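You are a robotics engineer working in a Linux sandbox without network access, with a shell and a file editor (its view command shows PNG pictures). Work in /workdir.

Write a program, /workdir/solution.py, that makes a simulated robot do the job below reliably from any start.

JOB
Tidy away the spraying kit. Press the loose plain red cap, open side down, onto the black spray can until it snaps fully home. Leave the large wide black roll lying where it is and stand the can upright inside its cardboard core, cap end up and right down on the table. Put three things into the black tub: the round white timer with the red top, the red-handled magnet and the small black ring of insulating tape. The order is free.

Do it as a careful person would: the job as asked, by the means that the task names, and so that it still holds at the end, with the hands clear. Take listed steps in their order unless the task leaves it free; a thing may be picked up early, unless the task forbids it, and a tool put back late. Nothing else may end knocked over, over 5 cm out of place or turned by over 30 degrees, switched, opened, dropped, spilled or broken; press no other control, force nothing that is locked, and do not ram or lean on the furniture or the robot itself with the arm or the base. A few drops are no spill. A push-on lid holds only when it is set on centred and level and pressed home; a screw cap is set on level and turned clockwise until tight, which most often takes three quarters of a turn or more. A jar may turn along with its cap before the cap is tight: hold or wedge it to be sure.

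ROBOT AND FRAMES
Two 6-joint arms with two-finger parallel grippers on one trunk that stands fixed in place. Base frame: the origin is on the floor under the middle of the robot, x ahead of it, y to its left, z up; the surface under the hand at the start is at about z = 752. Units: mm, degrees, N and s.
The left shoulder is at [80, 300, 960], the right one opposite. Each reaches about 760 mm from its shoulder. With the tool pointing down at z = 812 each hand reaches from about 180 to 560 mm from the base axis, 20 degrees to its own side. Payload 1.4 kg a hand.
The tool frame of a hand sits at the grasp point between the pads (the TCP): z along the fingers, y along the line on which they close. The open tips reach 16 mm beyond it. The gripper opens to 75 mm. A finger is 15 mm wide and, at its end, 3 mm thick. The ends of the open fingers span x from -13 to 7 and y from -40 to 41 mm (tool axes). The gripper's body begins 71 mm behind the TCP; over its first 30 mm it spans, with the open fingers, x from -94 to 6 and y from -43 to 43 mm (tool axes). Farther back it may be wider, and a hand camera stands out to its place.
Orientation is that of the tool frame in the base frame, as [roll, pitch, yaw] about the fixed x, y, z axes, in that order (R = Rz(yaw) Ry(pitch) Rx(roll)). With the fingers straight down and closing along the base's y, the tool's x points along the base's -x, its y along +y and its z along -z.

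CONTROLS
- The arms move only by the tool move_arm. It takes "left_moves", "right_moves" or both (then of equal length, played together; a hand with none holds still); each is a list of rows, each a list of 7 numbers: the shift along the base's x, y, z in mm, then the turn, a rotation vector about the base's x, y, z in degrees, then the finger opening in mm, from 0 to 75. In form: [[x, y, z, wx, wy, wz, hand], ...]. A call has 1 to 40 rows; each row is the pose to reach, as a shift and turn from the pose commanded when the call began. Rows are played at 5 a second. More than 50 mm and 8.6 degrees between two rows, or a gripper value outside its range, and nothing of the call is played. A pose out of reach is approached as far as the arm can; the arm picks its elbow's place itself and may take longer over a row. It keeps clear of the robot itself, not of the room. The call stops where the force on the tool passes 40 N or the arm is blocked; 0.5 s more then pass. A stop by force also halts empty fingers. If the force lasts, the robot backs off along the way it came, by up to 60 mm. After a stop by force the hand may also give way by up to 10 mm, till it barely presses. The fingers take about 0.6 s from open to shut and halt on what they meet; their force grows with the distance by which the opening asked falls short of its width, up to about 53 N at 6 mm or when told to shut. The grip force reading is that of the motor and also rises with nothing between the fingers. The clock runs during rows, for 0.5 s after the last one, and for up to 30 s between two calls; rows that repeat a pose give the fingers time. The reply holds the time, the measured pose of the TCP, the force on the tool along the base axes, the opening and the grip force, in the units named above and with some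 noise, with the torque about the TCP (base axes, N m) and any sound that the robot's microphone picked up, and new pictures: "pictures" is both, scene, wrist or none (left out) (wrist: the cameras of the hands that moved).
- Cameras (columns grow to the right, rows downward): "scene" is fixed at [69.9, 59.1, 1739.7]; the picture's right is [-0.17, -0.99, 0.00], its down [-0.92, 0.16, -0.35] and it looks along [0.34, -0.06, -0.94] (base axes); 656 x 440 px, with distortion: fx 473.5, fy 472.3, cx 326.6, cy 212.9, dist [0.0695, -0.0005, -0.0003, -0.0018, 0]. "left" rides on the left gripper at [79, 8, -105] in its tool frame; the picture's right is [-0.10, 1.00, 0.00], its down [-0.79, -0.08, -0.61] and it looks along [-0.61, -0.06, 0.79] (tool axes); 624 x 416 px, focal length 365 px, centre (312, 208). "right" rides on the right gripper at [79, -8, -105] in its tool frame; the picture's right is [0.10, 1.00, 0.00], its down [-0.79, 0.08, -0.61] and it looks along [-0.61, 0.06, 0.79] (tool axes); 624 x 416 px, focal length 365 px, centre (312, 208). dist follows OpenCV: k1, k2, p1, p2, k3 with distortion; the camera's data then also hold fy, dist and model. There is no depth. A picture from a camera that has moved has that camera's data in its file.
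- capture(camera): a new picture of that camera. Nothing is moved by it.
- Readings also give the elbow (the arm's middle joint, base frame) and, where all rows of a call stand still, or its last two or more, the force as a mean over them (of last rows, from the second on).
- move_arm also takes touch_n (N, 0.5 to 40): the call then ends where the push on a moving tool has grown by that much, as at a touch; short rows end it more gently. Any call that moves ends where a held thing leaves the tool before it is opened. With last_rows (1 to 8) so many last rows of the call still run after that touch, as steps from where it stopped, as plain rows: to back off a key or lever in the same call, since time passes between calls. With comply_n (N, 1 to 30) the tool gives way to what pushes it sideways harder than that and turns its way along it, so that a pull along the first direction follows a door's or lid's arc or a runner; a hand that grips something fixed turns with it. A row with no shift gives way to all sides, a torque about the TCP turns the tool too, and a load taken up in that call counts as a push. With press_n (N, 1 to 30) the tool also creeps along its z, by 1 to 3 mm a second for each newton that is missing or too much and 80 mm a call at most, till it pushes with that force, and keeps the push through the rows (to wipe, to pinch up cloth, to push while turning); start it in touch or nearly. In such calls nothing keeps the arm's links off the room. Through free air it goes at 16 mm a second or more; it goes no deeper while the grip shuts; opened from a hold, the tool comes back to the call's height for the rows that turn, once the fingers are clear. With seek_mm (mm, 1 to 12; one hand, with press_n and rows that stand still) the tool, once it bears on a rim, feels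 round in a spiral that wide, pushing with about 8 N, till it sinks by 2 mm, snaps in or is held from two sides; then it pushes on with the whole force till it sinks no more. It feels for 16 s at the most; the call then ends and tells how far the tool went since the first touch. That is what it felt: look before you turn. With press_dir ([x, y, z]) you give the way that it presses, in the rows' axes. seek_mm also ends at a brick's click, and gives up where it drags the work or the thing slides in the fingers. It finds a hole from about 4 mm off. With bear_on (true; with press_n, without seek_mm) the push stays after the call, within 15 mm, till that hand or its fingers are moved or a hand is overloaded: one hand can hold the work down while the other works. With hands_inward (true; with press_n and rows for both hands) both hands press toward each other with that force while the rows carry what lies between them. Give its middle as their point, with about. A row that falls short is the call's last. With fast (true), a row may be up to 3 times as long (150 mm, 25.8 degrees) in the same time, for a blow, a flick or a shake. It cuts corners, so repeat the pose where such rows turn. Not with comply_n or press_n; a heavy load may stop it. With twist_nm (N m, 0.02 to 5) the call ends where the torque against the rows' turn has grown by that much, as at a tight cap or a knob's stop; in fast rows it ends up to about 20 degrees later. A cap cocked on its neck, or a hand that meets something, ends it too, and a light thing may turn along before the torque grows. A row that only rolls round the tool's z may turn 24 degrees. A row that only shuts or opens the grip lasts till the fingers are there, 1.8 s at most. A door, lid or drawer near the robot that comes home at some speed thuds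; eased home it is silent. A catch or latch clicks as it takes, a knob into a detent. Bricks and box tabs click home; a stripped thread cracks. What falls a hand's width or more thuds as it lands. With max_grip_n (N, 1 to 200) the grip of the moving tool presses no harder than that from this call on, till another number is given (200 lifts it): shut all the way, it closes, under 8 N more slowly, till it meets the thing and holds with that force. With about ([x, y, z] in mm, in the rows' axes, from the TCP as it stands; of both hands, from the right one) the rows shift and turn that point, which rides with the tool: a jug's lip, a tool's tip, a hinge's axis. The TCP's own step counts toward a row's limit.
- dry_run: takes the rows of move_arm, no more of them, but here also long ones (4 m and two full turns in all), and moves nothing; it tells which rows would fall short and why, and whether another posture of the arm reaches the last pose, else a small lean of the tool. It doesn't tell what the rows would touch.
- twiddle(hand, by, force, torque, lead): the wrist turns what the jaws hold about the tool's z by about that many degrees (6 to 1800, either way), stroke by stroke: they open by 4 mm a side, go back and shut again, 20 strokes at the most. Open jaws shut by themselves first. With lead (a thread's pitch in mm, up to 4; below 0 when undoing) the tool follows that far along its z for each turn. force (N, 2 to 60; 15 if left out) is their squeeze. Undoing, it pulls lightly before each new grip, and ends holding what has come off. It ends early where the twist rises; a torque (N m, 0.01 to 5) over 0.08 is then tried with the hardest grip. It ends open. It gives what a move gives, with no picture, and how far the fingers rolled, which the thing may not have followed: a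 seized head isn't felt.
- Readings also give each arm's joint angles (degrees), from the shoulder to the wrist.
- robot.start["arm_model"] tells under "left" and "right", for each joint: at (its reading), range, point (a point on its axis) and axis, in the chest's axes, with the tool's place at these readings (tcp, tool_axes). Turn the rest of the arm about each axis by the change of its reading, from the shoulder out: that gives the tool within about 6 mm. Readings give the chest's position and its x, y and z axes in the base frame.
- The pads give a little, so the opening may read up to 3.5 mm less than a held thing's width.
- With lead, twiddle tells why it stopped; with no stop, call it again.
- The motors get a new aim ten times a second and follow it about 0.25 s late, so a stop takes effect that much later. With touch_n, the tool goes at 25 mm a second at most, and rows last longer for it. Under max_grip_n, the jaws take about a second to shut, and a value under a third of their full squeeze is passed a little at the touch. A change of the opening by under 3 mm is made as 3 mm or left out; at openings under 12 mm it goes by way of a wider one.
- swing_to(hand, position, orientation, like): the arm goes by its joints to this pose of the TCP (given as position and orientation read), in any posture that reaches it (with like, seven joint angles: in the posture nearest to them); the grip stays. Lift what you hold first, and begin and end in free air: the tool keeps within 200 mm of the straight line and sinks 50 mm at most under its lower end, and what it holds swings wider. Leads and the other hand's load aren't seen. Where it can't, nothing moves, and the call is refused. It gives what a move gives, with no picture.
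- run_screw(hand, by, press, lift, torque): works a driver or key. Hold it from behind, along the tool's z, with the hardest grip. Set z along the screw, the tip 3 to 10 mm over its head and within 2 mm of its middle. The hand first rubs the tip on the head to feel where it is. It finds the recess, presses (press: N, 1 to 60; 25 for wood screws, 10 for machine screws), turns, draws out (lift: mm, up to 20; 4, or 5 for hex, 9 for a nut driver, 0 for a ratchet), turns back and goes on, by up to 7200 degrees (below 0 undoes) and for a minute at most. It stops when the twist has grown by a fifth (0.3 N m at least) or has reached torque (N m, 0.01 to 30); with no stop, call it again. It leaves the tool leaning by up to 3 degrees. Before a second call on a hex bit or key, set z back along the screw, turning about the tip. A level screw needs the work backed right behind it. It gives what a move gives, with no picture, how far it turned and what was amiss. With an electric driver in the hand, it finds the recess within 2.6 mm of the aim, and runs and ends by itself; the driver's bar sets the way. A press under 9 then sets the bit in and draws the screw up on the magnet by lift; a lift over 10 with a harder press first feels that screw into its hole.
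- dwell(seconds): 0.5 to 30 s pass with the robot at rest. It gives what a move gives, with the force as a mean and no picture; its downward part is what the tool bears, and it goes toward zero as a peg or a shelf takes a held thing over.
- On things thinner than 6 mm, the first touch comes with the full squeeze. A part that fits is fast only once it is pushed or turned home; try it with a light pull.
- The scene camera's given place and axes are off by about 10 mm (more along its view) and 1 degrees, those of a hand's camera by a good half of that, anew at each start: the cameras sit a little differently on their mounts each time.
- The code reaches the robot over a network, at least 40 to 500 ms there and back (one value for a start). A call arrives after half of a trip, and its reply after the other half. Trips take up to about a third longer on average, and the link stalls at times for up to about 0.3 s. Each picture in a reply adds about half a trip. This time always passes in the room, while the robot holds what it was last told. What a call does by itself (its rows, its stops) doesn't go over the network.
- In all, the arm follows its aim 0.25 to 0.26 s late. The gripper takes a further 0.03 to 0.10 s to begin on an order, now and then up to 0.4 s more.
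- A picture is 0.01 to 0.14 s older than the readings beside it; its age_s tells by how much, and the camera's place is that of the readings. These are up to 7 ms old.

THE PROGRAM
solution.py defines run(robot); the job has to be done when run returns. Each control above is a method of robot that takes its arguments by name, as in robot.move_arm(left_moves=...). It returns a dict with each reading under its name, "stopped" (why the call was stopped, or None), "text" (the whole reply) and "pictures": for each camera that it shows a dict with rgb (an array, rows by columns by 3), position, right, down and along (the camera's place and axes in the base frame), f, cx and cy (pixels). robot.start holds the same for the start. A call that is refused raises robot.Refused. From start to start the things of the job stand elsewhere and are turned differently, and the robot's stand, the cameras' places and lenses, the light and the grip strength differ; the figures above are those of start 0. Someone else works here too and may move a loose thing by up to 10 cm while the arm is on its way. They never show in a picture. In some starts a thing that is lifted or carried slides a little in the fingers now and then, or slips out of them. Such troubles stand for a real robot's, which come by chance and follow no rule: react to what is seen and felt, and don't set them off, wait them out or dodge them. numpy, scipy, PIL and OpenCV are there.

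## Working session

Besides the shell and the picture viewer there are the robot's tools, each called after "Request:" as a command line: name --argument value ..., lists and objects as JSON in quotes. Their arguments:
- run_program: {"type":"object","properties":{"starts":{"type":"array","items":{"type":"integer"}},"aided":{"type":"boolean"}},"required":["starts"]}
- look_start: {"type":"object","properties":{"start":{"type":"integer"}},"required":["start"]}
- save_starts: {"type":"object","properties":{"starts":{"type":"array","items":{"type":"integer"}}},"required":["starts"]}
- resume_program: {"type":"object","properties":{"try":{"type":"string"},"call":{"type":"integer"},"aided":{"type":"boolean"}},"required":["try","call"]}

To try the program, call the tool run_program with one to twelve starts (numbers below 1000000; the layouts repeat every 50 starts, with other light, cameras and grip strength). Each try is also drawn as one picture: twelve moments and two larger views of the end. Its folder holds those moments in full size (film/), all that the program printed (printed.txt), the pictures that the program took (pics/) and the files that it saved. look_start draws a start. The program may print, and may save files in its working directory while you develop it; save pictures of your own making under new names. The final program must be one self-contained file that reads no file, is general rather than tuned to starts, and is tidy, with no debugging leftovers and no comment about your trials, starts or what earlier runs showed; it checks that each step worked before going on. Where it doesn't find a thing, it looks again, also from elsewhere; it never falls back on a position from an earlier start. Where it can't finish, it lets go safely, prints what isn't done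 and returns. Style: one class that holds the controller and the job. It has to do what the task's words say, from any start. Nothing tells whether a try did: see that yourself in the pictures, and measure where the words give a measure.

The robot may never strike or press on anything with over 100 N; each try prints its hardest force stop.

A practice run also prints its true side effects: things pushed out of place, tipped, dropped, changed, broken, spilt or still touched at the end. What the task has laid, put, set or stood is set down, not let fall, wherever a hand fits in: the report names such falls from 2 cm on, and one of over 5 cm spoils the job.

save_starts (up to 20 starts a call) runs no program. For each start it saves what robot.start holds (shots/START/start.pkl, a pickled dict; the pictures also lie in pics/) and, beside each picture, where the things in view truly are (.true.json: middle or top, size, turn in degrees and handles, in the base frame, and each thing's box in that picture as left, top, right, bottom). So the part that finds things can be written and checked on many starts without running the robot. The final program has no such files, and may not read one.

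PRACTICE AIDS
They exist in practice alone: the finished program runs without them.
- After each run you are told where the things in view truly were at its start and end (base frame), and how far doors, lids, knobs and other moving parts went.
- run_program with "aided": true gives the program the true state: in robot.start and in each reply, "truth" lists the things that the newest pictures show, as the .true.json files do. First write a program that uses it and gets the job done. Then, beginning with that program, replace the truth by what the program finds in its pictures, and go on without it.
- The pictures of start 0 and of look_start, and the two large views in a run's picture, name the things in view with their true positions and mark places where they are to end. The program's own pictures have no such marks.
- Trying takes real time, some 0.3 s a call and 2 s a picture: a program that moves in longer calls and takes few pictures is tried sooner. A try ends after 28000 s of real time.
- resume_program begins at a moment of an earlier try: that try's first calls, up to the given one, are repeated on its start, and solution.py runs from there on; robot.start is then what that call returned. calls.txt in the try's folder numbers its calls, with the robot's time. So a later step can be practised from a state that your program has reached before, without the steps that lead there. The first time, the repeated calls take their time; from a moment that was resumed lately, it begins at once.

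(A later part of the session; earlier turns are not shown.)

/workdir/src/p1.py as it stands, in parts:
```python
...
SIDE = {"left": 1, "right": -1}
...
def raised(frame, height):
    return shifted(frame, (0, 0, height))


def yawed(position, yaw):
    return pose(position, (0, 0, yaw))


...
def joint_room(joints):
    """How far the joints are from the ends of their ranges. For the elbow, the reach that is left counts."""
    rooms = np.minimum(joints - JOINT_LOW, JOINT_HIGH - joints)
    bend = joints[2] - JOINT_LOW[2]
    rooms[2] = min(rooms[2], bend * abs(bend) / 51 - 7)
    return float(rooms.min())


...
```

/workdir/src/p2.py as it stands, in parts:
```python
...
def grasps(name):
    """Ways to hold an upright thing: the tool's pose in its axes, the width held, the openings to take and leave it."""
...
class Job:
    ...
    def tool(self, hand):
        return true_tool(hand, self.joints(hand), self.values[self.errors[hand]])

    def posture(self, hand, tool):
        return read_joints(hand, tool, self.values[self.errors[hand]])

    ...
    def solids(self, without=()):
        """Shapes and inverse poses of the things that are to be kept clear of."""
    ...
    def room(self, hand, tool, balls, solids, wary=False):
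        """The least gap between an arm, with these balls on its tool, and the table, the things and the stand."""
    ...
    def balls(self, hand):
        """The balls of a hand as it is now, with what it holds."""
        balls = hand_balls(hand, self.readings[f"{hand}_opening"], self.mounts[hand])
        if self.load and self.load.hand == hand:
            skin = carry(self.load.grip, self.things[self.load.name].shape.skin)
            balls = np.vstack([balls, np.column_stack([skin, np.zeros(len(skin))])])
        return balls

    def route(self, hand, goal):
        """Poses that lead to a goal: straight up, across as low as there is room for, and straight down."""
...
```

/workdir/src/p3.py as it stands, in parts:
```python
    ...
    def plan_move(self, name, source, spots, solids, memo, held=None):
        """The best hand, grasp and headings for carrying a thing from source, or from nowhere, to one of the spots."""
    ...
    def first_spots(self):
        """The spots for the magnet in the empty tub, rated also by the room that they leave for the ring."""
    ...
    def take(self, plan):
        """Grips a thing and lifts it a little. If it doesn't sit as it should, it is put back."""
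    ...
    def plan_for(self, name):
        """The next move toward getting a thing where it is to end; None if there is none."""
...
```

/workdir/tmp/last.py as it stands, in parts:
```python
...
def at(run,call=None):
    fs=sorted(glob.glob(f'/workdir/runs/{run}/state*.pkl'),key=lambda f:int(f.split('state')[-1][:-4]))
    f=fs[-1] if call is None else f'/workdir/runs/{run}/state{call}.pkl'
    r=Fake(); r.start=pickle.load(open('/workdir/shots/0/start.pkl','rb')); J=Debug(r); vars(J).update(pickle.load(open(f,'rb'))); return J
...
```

```bash
cd /workdir && sed -n 341,700p src/p3.py
```

```text
    def count_dropped(self):
        """What was lost from view over the tub, and shows nowhere else, lies in it."""
        for name in set(LOOSE) & set(self.lost) - {*self.stowed, self.load and self.load.name}:
            placed = self.place_of(name) if name in self.things else self.lost[name]
            if self.in_tub(placed) and not self.can_put_right(name):
                self.stow(name, pose((*placed[:2, 3], min(placed[2, 3], TABLE + 22))))

    def survey(self):
        """Draws the arms back and brings the places of all things up to date."""
        for swings in ((0, 0), (40, 0), (0, 40), (0, -45)):
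            for hand, swing in zip(SIDE, swings):
                self.park(hand, swing)
            for name, seen in self.look("scene").items():
                if seen is False:
                    self.lose(name)
            self.find_missing(*self.newest["scene"])
            self.count_dropped()
            if self.load or all(self.searches[name] > 1 for name in self.missing()):
                break
        else:
            self.look_around()
        self.searches.update(self.missing())
        if "can" in self.missing() and not self.snapped:
            self.capped = False
        if not self.first_look and len(self.things) > 2:
            self.mark_clutter(*self.newest["scene"])
        if self.first_look:
            self.map_clutter()
        for hand in SIDE:
            self.park(hand)

    def look_around(self):
        """Searches with the hands' cameras for what is missing: where it was last, where it may be, then all over."""
        places = [(name, self.lost[name]) for name in self.lost]
        places += [(name, placed) for name, hunches in self.hunches.items() for placed in hunches]
        places += sorted(((None, self.place_of(name)) for name in self.things), key=lambda entry: entry[1][1, 3])
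        for name, placed in places + [(None, pose(arm_foot(hand) + (400, 0, 0))) for hand in SIDE]:
            if name in self.missing() or not name and self.missing():
                hand, other = sorted(SIDE, key=lambda hand: math.dist(placed[:3, 3], arm_foot(hand)))
                self.park(other)
                if self.overlook(hand, placed[:3, 3]):
                    self.find_missing(*self.take_view(hand, shrink=2))

    def overlook(self, hand, target, swing=0, tilt=0, nearest=100):
        """Looks at a place on the table from high above. False if the arm has no pose for that."""
        heading = yawed((*target[:2], TABLE), bearing(hand, target) + swing)
        farthest = math.dist(target[:2], arm_foot(hand)[:2]) - 195
        for back, lean in itertools.product(range(nearest, 450, 40), range(tilt, 40, 5)):
            tool = heading @ leaning((-min(back, farthest), 0, 270), 0, lean)
            off_the_trunk = tool[0, 3] > 180 or SIDE[hand] * tool[1, 3] > 300
            if off_the_trunk and self.within_bounds(tool) and joint_room(self.posture(hand, tool)) > 8:
                self.travel(hand, tool)
                self.look(hand)
                return True
        return False

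    def calibrate(self, hand, targets):
        """Looks at the things from a few poses, which tells how the arm's readings are off."""
        if hand in self.calibrated:
            return
        self.overlook(hand, np.mean(targets, axis=0))
        self.overlook(hand, targets[0], 25, 15, 110)
        self.overlook(hand, targets[-1], -25, 5, 70)
        if sum(view.source == hand for view, _, _ in self.sightings) < 3:
            raise RuntimeError(f"the {hand} camera shows too little")
        self.calibrated.add(hand)

    # -------------------------------------------------------------------------------- handling

    def confirm(self, hand, name, thorough=True):
        """Makes sure that a thing is still there; where the hand's camera can't tell, by the scene camera."""
        self.note(name, self.place_of(name), loose=3, sunk=self.things[name].sunk)
        seen = self.look(hand)
        if seen[name] is None and thorough and self.mishaps[self.working_on] < 3:
            seen[name] = self.look("scene")[name]
        self.alarms[name] += seen[name] is False
        if seen[name] is False and self.alarms[name] < 4:
            raise RuntimeError(f"the {name} is no longer where it was")
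        return seen

    def inspect(self, hand, name, near):
        """Looks at a thing from a place where it shows well."""
        tool = self.viewpoint(hand, name, near)
        if tool is not None:
            self.travel(hand, tool)
        self.confirm(hand, name)

    def grip(self, hand, name, grasp, held):
        """Closes the fingers on a thing. held() gives the thing's pose, turned as the grasp needs it."""
        hover = raised(held() @ grasp.tool, grasp.lift)
        if self.room(hand, hover, self.balls(hand), self.solids()) < AMPLE:
            self.set_fingers(hand, grasp.take)
        self.travel(hand, hover)
        if not self.confirm(hand, name, thorough=False)[name]:
            self.inspect(hand, name, hover)
            self.travel(hand, hover)
        self.set_fingers(hand, grasp.take)
        self.settle(hand, raised(held() @ grasp.tool, grasp.lift), 4)
        if self.lower(hand, raised(held() @ grasp.tool, 2)) > 7:
            raise RuntimeError(f"the {hand} hand met something on its way down to the {name}")
        self.confirm(hand, name, thorough=False)
        self.settle(hand, held() @ grasp.tool, 2.2)
        self.set_fingers(hand, 0, SQUEEZE[name])
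        width = self.readings[f"{hand}_opening"]
        if not -6 < width - grasp.width < 7:
            raise RuntimeError(f"the fingers closed to {width:.0f} mm on the {name}")
        grip = inverse(self.tool(hand)) @ held()
        grip[1, 3] = inverse(grasp.tool)[1, 3]
        self.load = Record(hand=hand, name=name, grasp=grasp, grip=grip, width=width, shaky=False)

    def let_go(self, placed, lift, loose=3):
        """Opens the fingers, takes the thing to stand there, and lifts them clear."""
        load, self.load = self.load, None
        self.borne[load.hand] = 0
        self.note(load.name, placed, loose, sunk=0.5 if placed[2, 3] < TABLE + 1 else 3)
        self.set_fingers(load.hand, load.grasp.leave)
        clear = placed[2, 3] + self.things[load.name].shape.height + 35 - self.tool(load.hand)[2, 3]
        self.lift(load.hand, max(clear, lift))

    def set_down(self):
        """Lowers what is held, by feel, onto the table below and lets go of it."""
        hand, name = self.load.hand, self.load.name
        height = carry(self.place_of(name), self.things[name].shape.skin)[:, 2].min() - TABLE
        self.lower(hand, raised(self.tool(hand), -height - 1), within=6)
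        self.glide(hand, self.tool(hand), bear=0)
        self.let_go(pose((*self.place_of(name)[:2, 3], TABLE)), 30, loose=6)

    def take(self, plan):
        """Grips a thing and lifts it a little. If it doesn't sit as it should, it is put back."""
        hand, name = plan.hand, plan.name

        def held():
            placed = self.place_of(name)
            return yawed(placed[:3, 3], plan.take.heading) if is_upright(placed) else placed

        self.grip(hand, name, plan.grasp, held)
        start, grip, upright = self.tool(hand), self.load.grip, is_upright(self.place_of(name))
        if WEIGHT[name] > 1:
            self.glide(hand, raised(start, 2), bear=WEIGHT[name])
        self.glide(hand, raised(start, 30), pace=15, bear=WEIGHT[name])
        slid = self.look(hand)[name] is False or apart(grip, self.load.grip) > 14
        if slid and upright and self.mishaps[name] < 3:
            self.set_down()
            raise RuntimeError(f"the {name} has slid in the fingers")

    def carry_out(self, plan):
        """Takes a thing, unless it is held already, and sets it down at its spot."""
        self.trace("plan", plan)
        hand, name, spot = plan.hand, plan.name, plan.spot
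        self.relays[name] += spot.host is None
        if not self.load:
            self.take(plan)

        def meant():
            position = carry(self.place_of(spot.host), spot.offset) if spot.host else spot.position
            return yawed(position, plan.leave.heading) @ spot.rest

        def goal(height=0):
            grip = self.load.grip.copy()
            if name in LOOSE:  # These settle by themselves if they have tilted a little.
                grip[:3, :3] = plan.grasp.tool[:3, :3].T
            return raised(meant(), height) @ inverse(grip)

        if spot.host:
            self.inspect(hand, spot.host, goal(spot.lift))
        self.travel(hand, goal(spot.lift))
        seen = self.confirm(hand, spot.host) if spot.host else self.look(hand)
        if spot.host and seen[name] is False and self.mishaps[name] < 3:
            self.load.shaky = True
            raise RuntimeError(f"the {name} has slid in the fingers")
        self.settle(hand, goal(spot.lift), 4)
        balls, solids = hand_balls(hand, plan.grasp.leave, self.mounts[hand]), self.solids()
        shorts = [short for short in range(-1, spot.slack + 3, 3)
                  if self.room(hand, goal(short), balls, solids) > 2 and joint_room(self.posture(hand, goal(short))) > 0]
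        short = 3 if spot.host == "can" else min(shorts, default=spot.slack + 2)
        above = short + self.lower(hand, goal(short), within=2 if spot.host in ("can", "roll") else 3)
        if above > max(14, short + 6) and not self.load.shaky:
            self.load.shaky = name == "can" or self.mishaps[name] % 2 == 1
            raise RuntimeError(f"the {name} met something on its way down")
        if spot.host == "can":
            self.set_fingers(hand, 0, 24)
            self.press(hand)
        elif WEIGHT[name] > 1:
            self.glide(hand, self.tool(hand), bear=0)
        self.let_go(shifted(meant(), (self.place_of(name) - meant())[:3, 3] * (1, 1, 0)), spot.lift)
        if self.look(hand)[name] is False and spot.host != "can":
            self.lose(name)
        elif spot.host == "tub":
            self.stow(name, self.place_of(name))
        elif spot.host == "can":
            self.capped = True
            del self.things["cap"]
            self.note("can", self.place_of("can"), loose=3, shape=SHAPES["capped can"])

    def stow(self, name, placed):
        """From now on a thing goes with the tub."""
        self.things.pop(name, None)
        self.stowed[name] = Record(shape=SHAPES[name], base=inverse(self.place_of("tub")) @ placed)

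    def press(self, hand):
        """Presses straight down, harder and harder until the cap is heard to snap, and eases off again."""
        seat = self.tool(hand)
        for force in (9, 15, 20, 25, 30, 34):
            if self.snapped or self.miss(hand, seat, rise=0) > 8:
                break
            self.glide(hand, raised(seat, self.tool(hand)[2, 3] - seat[2, 3]), bear=-force)
        self.glide(hand, raised(seat, self.tool(hand)[2, 3] - seat[2, 3]), bear=0)

    def push_cap(self):
        """Presses the cap home from above with the shut fingers."""
        self.mishaps["cap"] += 1
        self.working_on = "cap"
        grasp = Record(tool=leaning((-1, 0, CAP_SEAT + 51 + 17), 0, 12))
        solids, position = self.solids(["can"]), self.place_of("can")[:3, 3]
        ways = [(self.reach(hand, grasp, position, 24, 30, solids, {}), hand) for hand in SIDE]
        ways = [(way.score + 5 * (hand in self.calibrated), way.heading, hand) for way, hand in ways if way]
        if not ways:
            raise RuntimeError("no hand can press on the cap")
        _, heading, hand = max(ways)
        self.calibrate(hand, [position])
        self.travel(hand, raised(yawed(position, heading) @ grasp.tool, 35))
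        self.confirm(hand, "can")
        self.set_fingers(hand, 24)
        self.lower(hand, raised(yawed(self.place_of("can")[:3, 3], heading) @ grasp.tool, 4))
        self.press(hand)
        self.lift(hand, 40)

    def slide(self, plan):
        """Slides the tub by its rim."""
        self.trace("slide", plan)
        hand, pinch = plan.hand, plan.grasp
        self.relays["tub"] += 1
        self.grip(hand, "tub", pinch, lambda: self.place_of("tub"))
        if self.tub_home is None:
            self.tub_home = self.place_of("tub")
        start, end = self.tool(hand), raised(plan.end @ inverse(self.load.grip), 2)
        for share in np.linspace(0, 1, step_count(start, end, 20, 5) + 1)[1:]:
            self.glide(hand, blend(start, end, share), pace=12)
        self.settle(hand, end, 4)
        self.put_tub_down()
        self.confirm(hand, "tub", thorough=False)

    def put_tub_down(self):
        placed = self.place_of("tub")
        self.let_go(yawed((*placed[:2, 3], TABLE), yaw_of(placed)), 40, loose=6)

    # ------------------------------------------------------------------------------------- job

    def is_done(self, name):
        if name == "cap":
            return self.capped and self.snapped
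        if name == "can":
            roll = self.place_of("roll") if "roll" in self.things else self.lost.get("roll")
            return self.capped and name in self.things and roll is not None and apart(self.place_of(name), roll) < 12
        if name == "tub":
            return self.tub_home is None or name in self.things and apart(self.place_of(name), self.tub_home) < TUB_HOME
        return name in self.stowed

    def plan_for(self, name):
        """The next move toward getting a thing where it is to end; None if there is none."""
        if not is_upright(self.place_of(name)):
            return self.plan_righting(name)
        direct, slide = name != "tub" and self.plan(name), None
        if name == "tub":
            slide = self.plan_return()
        elif "tub" in self.things and self.relays["tub"] < 6:
            if name in LOOSE and span_to(self.place_of("tub")) > TUB_FAR:
                slide = self.plan_fetch()
            if not slide and (not direct or direct.score < -8):
                slide = self.plan_shift(name) or name in LOOSE and self.plan_fetch()
        return slide and (self.plan_clearing(slide) or not slide.blockers and slide) or direct

    def next_step(self):
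        """Does one move of the job. False if there is none that can be done."""
        if self.load:
            name, solids = self.load.name, self.solids()
            ready = not self.load.shaky and self.mishaps[name] < 8 and HOSTS[name] in self.things and (name != "can" or self.snapped)
            plan = ready and self.plan_move(name, None, self.goal_spots(name), solids, {})
            plan = plan or self.plan_move(name, None, self.table_spots(name, solids), solids, {})
            if plan:
                self.carry_out(plan)
            return bool(plan)
        if self.capped and not self.snapped and self.mishaps["cap"] < 6 and "can" in self.movable():
            self.push_cap()
            return True
        for name, host in HOSTS.items():
            if self.is_done(name) or not {name, host} <= set(self.things) or name == "can" and not self.snapped:
                continue
            plan = self.mishaps[name] < 8 and self.plan_for(name)
            if not plan:
                continue
            self.working_on = plan.name
            if plan.hand not in self.calibrated:
                self.calibrate(plan.hand, [self.place_of(plan.name)[:3, 3], self.place_of(host)[:3, 3]])
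                hand, plan = plan.hand, self.plan_for(name)
                if not plan or plan.hand != hand:
                    return True
            if plan.name == "tub":
                self.slide(plan)
            else:
                self.carry_out(plan)
            return True
        return False

    def back_off(self):
        """After a mishap, lets go of what isn't properly held and lifts the hand clear."""
        hand = self.active
        if self.load and self.load.name == "tub":
            self.put_tub_down()
        elif not self.load and self.openings[hand] == 0:
            self.set_fingers(hand, min(75, self.readings[f"{hand}_opening"] + 14))
        for height in (90, 60, 30):
            if joint_room(self.posture(hand, raised(self.tool(hand), height))) > 1:
                self.lift(hand, height)
                break

    def run(self):
        troubled = False
        for _ in range(40):
            try:
                if troubled:
                    self.back_off()
                troubled = False
                self.survey()
                if not self.next_step() and all(self.searches[name] > 2 for name in self.missing()):
                    if self.least_gap == 1 or all(map(self.is_done, HOSTS)):
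                        break
                    self.least_ease = self.least_gap = 1  # What is left has to be done with less to spare.
            except (RuntimeError, self.robot.Refused) as trouble:
                print(f"{trouble}; looking again")
                self.trace("TROUBLE", trouble)
                self.mishaps[self.working_on] += 1
                troubled = True
                if self.mishaps[self.working_on] > 10:
                    break
        with contextlib.suppress(RuntimeError, self.robot.Refused):
            if self.load:
                self.set_down()
        print("not done:", [name for name in HOSTS if not self.is_done(name)])


def run(robot):
    Job(robot).run()
```

```bash
cd /workdir && cat src/dbg.py tmp/last.py tmp/brief.sh tmp/t_syn.py build.sh; ls runs/023_start117 | head -80
```

```text
import os, pickle, time
np.set_printoptions(suppress=True, linewidth=200, precision=1)
TRUE = {'lid': 'cap', 'kitchen timer': 'timer', 'insulating tape': 'tape', 'duct tape': 'roll', 'pick-up magnet': 'magnet', 'spray can': 'can', 'plastic tub': 'tub'}


def overlay(picture, edges_at, placed, colour):
    if not hasattr(picture, 'drawn'):
        picture.drawn = np.ascontiguousarray(np.clip(215 * picture.rgb[..., ::-1] ** 0.8, 0, 255).astype(np.uint8))
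        picture.drawn[~picture.free, 0] |= 64
    share = edges_at.share
    for u, v in np.round(project(picture, carry(placed, edges_at(placed).points))).astype(int):
        picture.drawn[v, u] = colour
    edges_at.share = share


class Debug(Job):
    def __init__(self, robot):
        self.log = open('log.txt', 'w'); self.count = 0; self.t0 = time.time(); self.line = []; self.last = None
        super().__init__(robot)

    def say(self, *a):
        print('%5.1f' % self.readings['clock'], *a, file=self.log, flush=True)

    def trace(self, kind, *a):
        if kind in ('track', 'load'):
            source, name, share, fit, picture, edges_at, expected = a
            if share > 0.05:
                overlay(picture, edges_at, expected, (255, 0, 255))
                if fit: overlay(picture, edges_at, fit.placed, (0, 255, 0))
                self.line.append('%s %.1f/%.2f' % (name, share, fit.score if fit else 0) + (' d%s' % parts(inverse(self.load.grip) @ self.mounts[source] @ fit.placed) if kind == 'load' and fit else ''))
        elif kind == 'glide':
            hand, goal, reply = a; t = self.tool(hand)
            extra = [l[:70] for l in reply['text'].split('\n') if not l.startswith(('left', 'right', 'chest', 'move_arm', 'clock', 'stop')) or 'short' in l]
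            self.say('  g', hand[0], goal[:3, 3].round(), 'miss', np.r_[t[:3, 3] - goal[:3, 3], parts(inverse(goal) @ t)[3:]], 'F', reply[hand + '_wrist_force'], 'b%.0f' % self.borne[hand], 'o', reply[hand + '_opening'], (reply['stopped'] or '')[:60], *extra)
        elif kind == 'plan':
            p = a[0]; self.say('PLAN', p.name, p.hand, 'tilt %.0f' % np.degrees(np.arccos(-p.grasp.tool[2, 2])), 'at', p.grasp.tool[:3, 3], 'w', p.grasp.width, *([] if getattr(p, 'source', None) is None else ['from', p.source.round(), 'hd %.0f gap %.0f' % (p.take.heading, p.take.gap)]), '->', p.spot.host, p.spot.offset.round(), 'hd %.0f gap %.0f' % (p.leave.heading, getattr(p.leave, 'gap', 0)), 'rest', parts(p.spot.rest)[3:], 'score %.1f' % p.score)
        elif kind == 'slide':
            p = a[0]; self.say('SLIDE', p.hand, 'tilt %.0f' % np.degrees(np.arccos(-p.grasp.tool[2, 2])), 'at', p.grasp.tool[:3, 3], 'from', self.place_of('tub')[:2, 3], 'to', p.end[:2, 3], 'score %.1f' % p.score)
        elif kind == 'map':
            im = np.dstack([a[0] * 255, np.minimum(self.open_table * 3, 255), a[0] * 0]).astype(np.uint8)
            for c in self.spare_spots: im[tuple(((c[:2] - MAP_CORNER) / MAP_CELL).astype(int))] = (0, 0, 255)
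            cv2.imwrite('map.png', im[::-1, ::-1])
        elif kind == 'search':
            self.say(kind, a[0], *['%d,%d:%.2f' % (*p, v) for p, v in a[1]])
        else:
            self.say(kind, *a)

    def look(self, source):
        self.line = []; before = dict(self.things); old = {n: self.place_of(n) for n in self.things}
        seen = super().look(source); self.count += 1; picture = self.newest[source][0]
        if hasattr(picture, 'drawn'): cv2.imwrite('v%02d_%s.jpg' % (self.count, source), picture.drawn, [cv2.IMWRITE_JPEG_QUALITY, 92])
        self.say('LOOK', self.count, source, '; '.join(self.line), 'MISSED' * (False in seen.values()), *[n for n, v in seen.items() if v is False], *['MOVED %s %s' % (n, (self.place_of(n) - old[n])[:3, 3]) for n in before if apart(old[n], self.place_of(n)) > 2 or self.things[n] is not before[n]])
        return seen

    def set_fingers(self, hand, opening, *a):
        super().set_fingers(hand, opening, *a)
        self.say('  fingers', hand[0], opening, '->', self.readings[hand + '_opening'], 'grip', self.readings[hand + '_grasp_force'])

    def survey(self):
        super().survey()
        self.say('SURVEY', {n: self.place_of(n)[:3, 3].round().astype(int).tolist() for n in self.things}, 'real %.0f cpu %.0f s, call %d' % (time.time() - self.t0, time.process_time(), self.robot.calls))
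        pickle.dump({k: v for k, v in vars(self).items() if k not in ('robot', 'log', 't0')}, open('state%d.pkl' % self.robot.calls, 'wb'))


class Counted:
    def __init__(self, robot):
        self.robot, self.start, self.calls = robot, robot.start, 0

    def __getattr__(self, name):
        if name == 'Refused':
            return self.robot.Refused
        def call(**kw):
            self.calls += 1; t = time.time(); r = getattr(self.robot, name)(**kw)
            with open('calls.pkl', 'ab') as f: pickle.dump((self.calls, name, kw, {k: v for k, v in r.items() if k != 'pictures'}, time.time() - t), f)
            return r
        return call


RESUME = None


def run(robot):
    robot = Counted(robot)
    if RESUME:
        state = pickle.load(open('/workdir/runs/%s/state%d.pkl' % RESUME, 'rb'))
        robot.start = {**robot.start, 'pictures': {hand: state['finger_shots'][hand][0] for hand in SIDE}}
        robot.calls = RESUME[1]
    job = Debug(robot)
    if RESUME:
        vars(job).update(state)
    job.run()
import sys,glob; sys.path.insert(0,'/workdir/tmp')
from t_span import *
def at(run,call=None):
    fs=sorted(glob.glob(f'/workdir/runs/{run}/state*.pkl'),key=lambda f:int(f.split('state')[-1][:-4]))
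    f=fs[-1] if call is None else f'/workdir/runs/{run}/state{call}.pkl'
    r=Fake(); r.start=pickle.load(open('/workdir/shots/0/start.pkl','rb')); J=Debug(r); vars(J).update(pickle.load(open(f,'rb'))); return J
def truth(s):
    import json
    out={}
    for f in glob.glob(f'/workdir/shots/{s%50}/pics/*.true.json'):
        for t in json.load(open(f))['things']: out[TRUE.get(t['name'],t['name'])]=np.array(t['centre'])
    return out
#!/bin/bash
grep -E "PLAN|SLIDE|TROUBLE|TOPPLE|DROP|cannot|MISSED" /workdir/runs/$1/log.txt | sed -E 's/LOOK ([0-9]+) ([a-z]+).*MISSED/LOOK \1 \2 MISSED/' | cut -c1-170
grep SURVEY /workdir/runs/$1/log.txt | tail -1 | cut -c1-220
"""Kinematic dry flow on made-up layouts like the known ones. usage: t_syn.py seeds [move chance]"""
import sys; sys.path.insert(0,'/workdir/tmp')
from top import *
ST=[pickle.load(open(f'/workdir/tmp/states/{s}.pkl','rb')) for s in range(40)]
POS={n:np.array([(inverse(st['table'])@st['things'][n].base)[:2,3] for st in ST]) for n in NAMES}
SPAN={n:max(span_to(st['things'][n].base) for st in ST) for n in NAMES}
START=pickle.load(open('/workdir/shots/0/start.pkl','rb'))
tl=lambda p:np.degrees(np.arccos(-p.grasp.tool[2,2]))
def gap(J,n,placed):
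    skin=carry(placed,J.things[n].shape.skin if n in J.things else SHAPES[n].skin)
    return min([distance(sh,sh.shadow,carry(t,skin)).min() for sh,t in J.solids([n])]+[99]), J.clutter_gap(skin*(1,1,0)).min()
def make(seed):
    rng=np.random.default_rng(seed); b=rng.integers(40); st=ST[b]; r=Fake(); r.start=START; J=Debug(r); J.log=open(os.devnull,'w'); J.trace=lambda *a:None
    J.open_table=st['open_table']; J.calibrated=set(SIDE)
    J.values=J.values+np.linalg.cholesky(J.covariance)@rng.normal(size=len(J.values))
    for n in ('cap','tub','roll','can','timer','tape','magnet'):
        for _ in range(500):
            p=POS[n][rng.integers(40)]+rng.normal(size=2)*(18 if n!='cap' else 0)
            placed=st['table']@yawed((*p,0),rng.uniform(0,180)*(n=='tub')); g,c=gap(J,n,placed)
            if g>14 and c>0 and span_to(placed)<SPAN[n]+12 and stand_gap(carry(placed,SHAPES[n].skin)*(1,1,0)).min()>4: break
        J.note(n,placed)
    feet=np.array([J.place_of(n)[:2,3] for n in J.things],np.float32); hull=cv2.convexHull(feet); J.home_ground+=list(feet)
    cells=(np.array(box(*map(range,MAP_CELLS),(0,)))*MAP_CELL+(*MAP_CORNER,TABLE)).reshape(*MAP_CELLS,3)[::3,::3].reshape(-1,3)
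    J.spare_spots=cells[[cv2.pointPolygonTest(hull,tuple(c[:2]),True)>-25 for c in cells]]
    return J,b,rng
def flow(seed,chance):
    J,b,rng=make(seed); out=[]; t0=time.time(); left=[1]; first=top(J); worst=[99]
    def disturb(name):
        if not left[0] or rng.random()>chance: return False
        for _ in range(100):
            a=rng.random()*math.tau; d=rng.uniform(45,100); placed=shifted(J.place_of(name),(d*math.cos(a),d*math.sin(a),0)); g,c=gap(J,name,placed)
            if g>10 and c>5 and span_to(placed)<max(690,span_to(J.place_of(name))):
                J.note(name,placed); left[0]-=1; out.append('MOVE %s'%name[:3]); return True
        return False
    def carry_out(p):
        if disturb(p.name): return
        worst[0]=min(worst[0],p.score)
        out.append('%s%s %s%.0f %.0f'%(p.name[:3],'' if p.spot.host else '~',p.hand[0],tl(p),p.score)); J.relays[p.name]+=p.spot.host is None
        J.note(p.name,pose(p.spot.position))
        if p.spot.host=='tub': J.stow(p.name,J.place_of(p.name))
        if p.spot.host=='can': del J.things['cap']; J.capped=J.snapped=True; J.note('can',J.place_of('can'),shape=SHAPES['capped can'])
    def slide(p):
        J.relays['tub']+=1
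        if J.tub_home is None: J.tub_home=J.place_of('tub')
        out.append('SLIDE %s%.0f %.0fmm %.0f'%(p.hand[0],tl(p),apart(p.end,J.place_of('tub')),p.score)); J.note('tub',p.end)
    J.carry_out=carry_out; J.slide=slide
    for _ in range(24):
        if not J.next_step():
            if J.least_gap==1 or all(map(J.is_done,HOSTS)): break
            J.least_ease=J.least_gap=1; out.append('BOLD')
    rest=[n for n in HOSTS if not J.is_done(n)]
    print(seed,'b%d'%b,', '.join(out),'LEFT %s'%rest if rest else 'POOR' if worst[0]<-6 else 'ok','%.0fs'%(time.time()-t0),flush=True)
    if rest or worst[0]<-6: cv2.imwrite(f'syn{seed}.png',np.hstack([first,top(J)]))
    return J
if __name__=='__main__':
    for seed in eval(sys.argv[1]): flow(seed,float(sys.argv[2]))
#!/bin/bash
# build.sh [extra files]: concatenates the parts into solution.py
cd /workdir; cat src/p1.py src/p2.py src/p3.py "$@" > solution.py; python -c "import solution"
calls.pkl
calls.txt
film
film.png
log.txt
map.png
pics
printed.txt
solution.py
state100.pkl
state101.pkl
state102.pkl
state103.pkl
state104.pkl
state105.pkl
state106.pkl
state107.pkl
state135.pkl
state164.pkl
state201.pkl
state202.pkl
state3.pkl
state41.pkl
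state60.pkl
state96.pkl
v02_left.jpg
v03_left.jpg
v04_left.jpg
v05_left.jpg
v06_left.jpg
v07_left.jpg
v08_left.jpg
v09_left.jpg
v10_left.jpg
v11_scene.jpg
v12_left.jpg
v13_left.jpg
v14_left.jpg
v15_scene.jpg
v16_right.jpg
v17_right.jpg
v18_right.jpg
v19_right.jpg
v20_right.jpg
v21_right.jpg
v22_right.jpg
v23_right.jpg
v24_scene.jpg
v25_scene.jpg
v26_scene.jpg
v27_scene.jpg
v28_scene.jpg
v29_scene.jpg
v30_scene.jpg
v31_scene.jpg
v32_scene.jpg
v33_left.jpg
v34_left.jpg
v35_left.jpg
v36_left.jpg
v37_left.jpg
v38_left.jpg
v39_scene.jpg
v40_left.jpg
v41_left.jpg
v42_left.jpg
v43_left.jpg
v44_left.jpg
v45_left.jpg
v46_scene.jpg
v47_right.jpg
v48_right.jpg
v49_right.jpg
v50_right.jpg
v51_right.jpg
v52_right.jpg
v53_scene.jpg
v54_right.jpg
v55_scene.jpg
v56_scene.jpg
```

```bash
cd /workdir && grep -n "" runs/023_start117/log.txt | sed -n '/141.2 PLAN/,/216.4 PLAN/p' | cut -c1-230 | head -90; cat runs/023_start117/printed.txt
```

```text
92:141.2 PLAN magnet right tilt 20 at [ 3.  0. 52.] w 24 from [ 492. -265.  750.] hd 5 gap 57 -> None [ 530. -165.  750.] hd 16 gap 45 rest [0. 0. 0.] score -3.9
93:156.2   g r [ 417.   53. 1035.] miss [ 0.4  0.6 -0.4 -0.1 -0.1 -0. ] F [-1.5, -3.5, -2.6] b0 o 75.1 
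94:159.7   g r [ 495. -264.  889.] miss [ 1.  -0.5  0.9  0.2 -0.3 -0.2] F [-6.1, -0.4, 0.7] b0 o 75.1 
95:161.1   g r [ 495. -264.  859.] miss [-0.8 -1.9  0.2  0.1  0.4  0.2] F [2.6, 0.9, 2.2] b0 o 75.1 
96:161.1 LOOK 19 right roll 0.7/0.76; tub 0.2/0.81; magnet 0.9/0.76 
97:163.4   fingers r 48 -> 48.1 grip 0.1
98:164.8   g r [ 494. -266.  842.] miss [ 0.3  0.7  1.4 -0.   0.2  0.1] F [-0.1, 0.2, 2.1] b0 o 48.1 
99:166.2   g r [ 494. -266.  827.] miss [-0.8 -0.3 -1.3  0.   0.1 -0.1] F [-0.5, 0.4, 2.1] b0 o 48.1 
100:167.8   g r [ 494. -266.  810.] miss [ 0.7  0.  -1.  -0.1 -0.   0.1] F [-5.9, 0.5, 0.7] b0 o 48.1 
101:169.0   g r [ 494. -266.  804.] miss [ 0.4 -0.1  1.5  0.2 -0.2  0.1] F [1.6, 0.1, 2.1] b0 o 48.1 
102:169.0 LOOK 20 right roll 0.7/0.74; tub 0.1/0.00; magnet 1.0/0.71 
103:170.9   g r [ 494. -265.  803.] miss [-1.1  0.  -0.5 -0.1  0.3 -0.3] F [-1.0, -0.3, 1.1] b0 o 48.1 
104:173.7   fingers r 0 -> 24.0 grip 25.4
105:175.0   g r [ 493. -265.  802.] miss [-1.8 -0.3 -1.1 -0.1  0.5  0. ] F [-1.2, 0.3, -3.4] b1 o 24.0 
106:176.6   g r [ 493. -265.  830.] miss [ 2.6  0.7  2.   0.2 -0.5 -0.1] F [3.5, -0.1, -4.0] b1 o 24.0 
107:176.6 LOOK 21 right magnet 0.8/0.45 d[ 0.1 -0.   0.1  0.2 -1.6 -0.1]; roll 1.0/0.79; tub 0.2/0.00 
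108:179.3   g r [ 531. -165.  830.] miss [ 0.1  1.1  2.7 -0.2 -0.7  0.1] F [-6.3, -2.7, -1.6] b1 o 24.0 
109:179.3 LOOK 22 right magnet 0.8/0.52 d[-0.2 -0.   0.4 -0.  -0.1  0. ]; roll 0.5/0.72; timer 0.1/0.00; tub 0.6/0.77 
110:181.4   g r [ 532. -165.  817.] miss [ 0.5 -0.   0.6 -0.2 -0.1 -0.1] F [1.4, 0.4, 0.6] b1 o 24.0 
111:182.8   g r [ 532. -165.  802.] miss [-0.1 -0.8 -0.   0.4  0.3  0.1] F [-0.3, -0.5, 1.1] b1 o 24.0 
112:184.1   g r [ 532. -165.  799.] miss [ 0.5  0.2  0.8 -0.   0.   0.1] F [0.4, -0.5, 2.0] b1 o 24.0 
113:185.3   g r [ 532. -164.  800.] miss [ 0.1 -0.  -0.6 -0.  -0.  -0.1] F [2.8, 1.3, 5.6] b0 o 24.0 
114:187.1   fingers r 36 -> 35.9 grip 0.0
115:188.4   g r [ 533. -165.  808.] miss [-2.7 -0.1 -6.4 -0.2  0.7 -0.2] F [1.2, 0.6, -2.4] b0 o 35.9 
116:189.8   g r [ 533. -165.  822.] miss [ 0.4 -0.1  0.6 -0.  -0.1 -0.1] F [-1.0, -0.3, -2.0] b0 o 35.9 
117:191.2   g r [ 533. -165.  856.] miss [ 0.1  0.8  1.1 -0.1 -0.1  0.1] F [5.4, 1.8, -3.2] b0 o 35.9 
118:191.2 LOOK 23 right roll 0.8/0.78; tub 0.6/0.82; magnet 0.9/0.77 
119:191.2   fingers l 75 -> 75.1 grip 0.0
120:193.1   g r [ 533. -164.  872.] miss [ 0.3 -1.5 -0.8  0.1  0.   0.2] F [-3.8, -0.8, -2.7] b0 o 35.9 
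121:196.5   g r [ 255. -300. 1060.] miss [ 0.6  1.   1.7  0.2 -0.2 -0.1] F [0.8, 1.2, -1.4] b0 o 35.9 
122:198.1   fingers r 75 -> 74.8 grip 0.0
123:198.1 LOOK 24 scene roll 1.0/0.81; timer 1.0/0.89; tape 1.0/0.85; tub 1.0/0.79; magnet 1.0/0.74; can 1.0/0.81 
124:198.1   fingers l 75 -> 75.1 grip 0.0
125:198.1   fingers r 75 -> 74.8 grip 0.0
126:198.1 SURVEY {'tub': [603, 83, 750], 'roll': [625, -76, 750], 'timer': [661, 244, 750], 'tape': [408, 324, 750], 'can': [403, 3, 751], 'magnet': [530, -165, 750]} real 387 cpu 55 s, call 96
127:198.1 PLAN magnet left tilt 50 at [-4.4  0.  62. ] w 24 from [ 530. -165.  750.] hd -45 gap 16 -> tub [40. -8.  3.] hd -45 gap 14 rest [0. 0. 0.] score -0.7
128:198.1 TROUBLE the left hand finds no free way
129:214.0   g r [ 255. -299. 1070.] miss [-0.6 -0.3 -0.5 -0.  -0.1 -0.1] F [-2.5, 0.3, -2.9] b0 o 74.8 
130:215.2   g r [ 255. -299. 1084.] miss [ 0.2  0.2  0.4 -0.1 -0.1 -0.2] F [-1.8, -0.3, -3.1] b0 o 74.8 
131:216.4   g r [ 255. -299. 1092.] miss [-0.1  0.  -0.1  0.   0.3  0.4] F [-2.0, 0.7, -2.7] b0 o 74.8 
132:216.4   fingers l 75 -> 75.1 grip 0.0
133:216.4   fingers r 75 -> 74.8 grip 0.2
134:216.4 LOOK 25 scene roll 1.0/0.81; timer 1.0/0.89; tape 1.0/0.85; tub 1.0/0.79; magnet 1.0/0.74; can 1.0/0.81 
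135:216.4   fingers l 75 -> 75.1 grip 0.0
136:216.4   fingers r 75 -> 74.8 grip 0.2
137:216.4 SURVEY {'tub': [602, 83, 750], 'roll': [625, -76, 750], 'timer': [661, 244, 750], 'tape': [408, 324, 750], 'can': [403, 3, 751], 'magnet': [530, -165, 750]} real 430 cpu 69 s, call 100
138:216.4 PLAN magnet left tilt 50 at [-4.4  0.  62. ] w 24 from [ 530. -165.  750.] hd -45 gap 16 -> tub [40. -8.  3.] hd -45 gap 14 rest [0. 0. 0.] score -0.8
the left hand finds no free way; looking again
the left hand finds no free way; looking again
the left hand finds no free way; looking again
the left hand finds no free way; looking again
the left hand finds no free way; looking again
the left hand finds no free way; looking again
the left hand finds no free way; looking again
the left hand finds no free way; looking again
not done: ['magnet']
```

View /workdir/runs/023_start117/v25_scene.jpg

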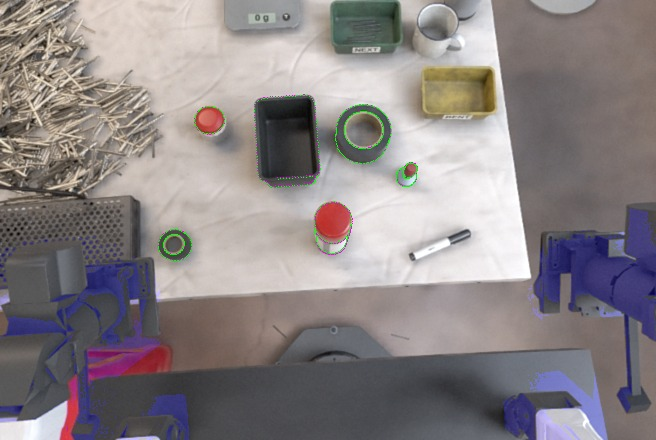

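```bash
cd /workdir/tmp && cat > d117.py <<'E'
from last import *
J=at('023_start117',96); J.log=open(os.devnull,'w')
t=time.time(); p=J.plan_for('magnet'); print(time.time()-t,p.hand,p.score)
hover=raised(yawed(p.source,p.take.heading)@p.grasp.tool,p.grasp.lift)
print(hover[:3,3], joint_room(J.posture('left',hover)))
b=J.balls('left'); s=J.solids()
for l in (0,15,30,50,75,100,130,165):
    f=raised(hover,l); print(l,joint_room(J.posture('left',f)),J.room('left',f,b,s,True))
t=time.time(); print(J.route('left',hover),time.time()-t)
J.within_bounds=lambda t:True
t=time.time(); print(J.route('left',hover),time.time()-t)
# what can each hand do
sol=J.solids(['magnet']); goals=J.first_spots()
for hand in SIDE:
    for g in grasps('magnet'):
        q=J.plan_move('magnet',None,goals,sol,{},Record(grasp=g,hand=hand))
        if q: print(hand,'%.0f'%np.degrees(np.arccos(-g.tool[2,2])),g.tool[2,3],'%.1f'%q.score,q.spot.offset)
E
OPENBLAS_NUM_THREADS=1 python d117.py
```

```text
15.29818058013916 left -0.685315086151209
[ 527.2 -162.   859.1] 7.4629128548543076
0 7.4629128548543076 16.0
15 4.738295871248475 16.0
30 1.6153828498448028 16.0
50 -3.118556815869091 16.0
75 -7.085198724923724 16.5
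100 -7.662000173255072 22.70626449584961
130 -10.98965974256604 36.868873596191406
165 -18.00790671169836 35.5245361328125
None 1.5861153602600098
None 1.5962512493133545
left 25 52.0 -17.0 [-48.  16.   3.]
left 30 52.0 -2.7 [-40.   0.   3.]
left 35 52.0 -2.0 [-40.  -8.   3.]
left 40 52.0 -2.8 [-40.   0.   3.]
left 45 52.0 -6.7 [40.  0.  3.]
left 50 52.0 -2.1 [ 40. -16.   3.]
left 55 52.0 -5.3 [ 40. -16.   3.]
left 60 52.0 -9.4 [ 40. -16.   3.]
left 30 62.0 -3.3 [-40.   8.   3.]
left 65 52.0 -20.5 [ 40. -16.   3.]
left 35 62.0 -2.1 [-40.  -8.   3.]
left 70 52.0 -24.9 [ 40. -16.   3.]
left 40 62.0 -2.9 [-40.  -8.   3.]
left 45 62.0 -3.7 [-40.  -8.   3.]
left 50 62.0 -0.7 [40. -8.  3.]
left 55 62.0 -0.9 [ 40. -16.   3.]
left 60 62.0 -4.5 [ 40. -16.   3.]
left 65 62.0 -9.4 [ 40. -16.   3.]
left 70 62.0 -20.5 [40. -8.  3.]
right 40 52.0 -38.1 [-48. -16.   3.]
right 45 52.0 -24.8 [-40.  -8.   3.]
right 50 52.0 -25.2 [-40.  -8.   3.]
right 55 52.0 -23.7 [-40.   0.   3.]
right 60 52.0 -20.9 [40.  8.  3.]
right 65 52.0 -20.4 [40. 16.  3.]
right 70 52.0 -25.9 [40.  8.  3.]
right 40 62.0 -33.8 [-48. -16.   3.]
right 45 62.0 -11.9 [-40.  -8.   3.]
right 50 62.0 -10.1 [-40.  -8.   3.]
right 55 62.0 -10.4 [-40.   0.   3.]
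right 60 62.0 -9.2 [40.  0.  3.]
right 65 62.0 -10.1 [40. 16.  3.]
right 70 62.0 -21.2 [40.  0.  3.]
```

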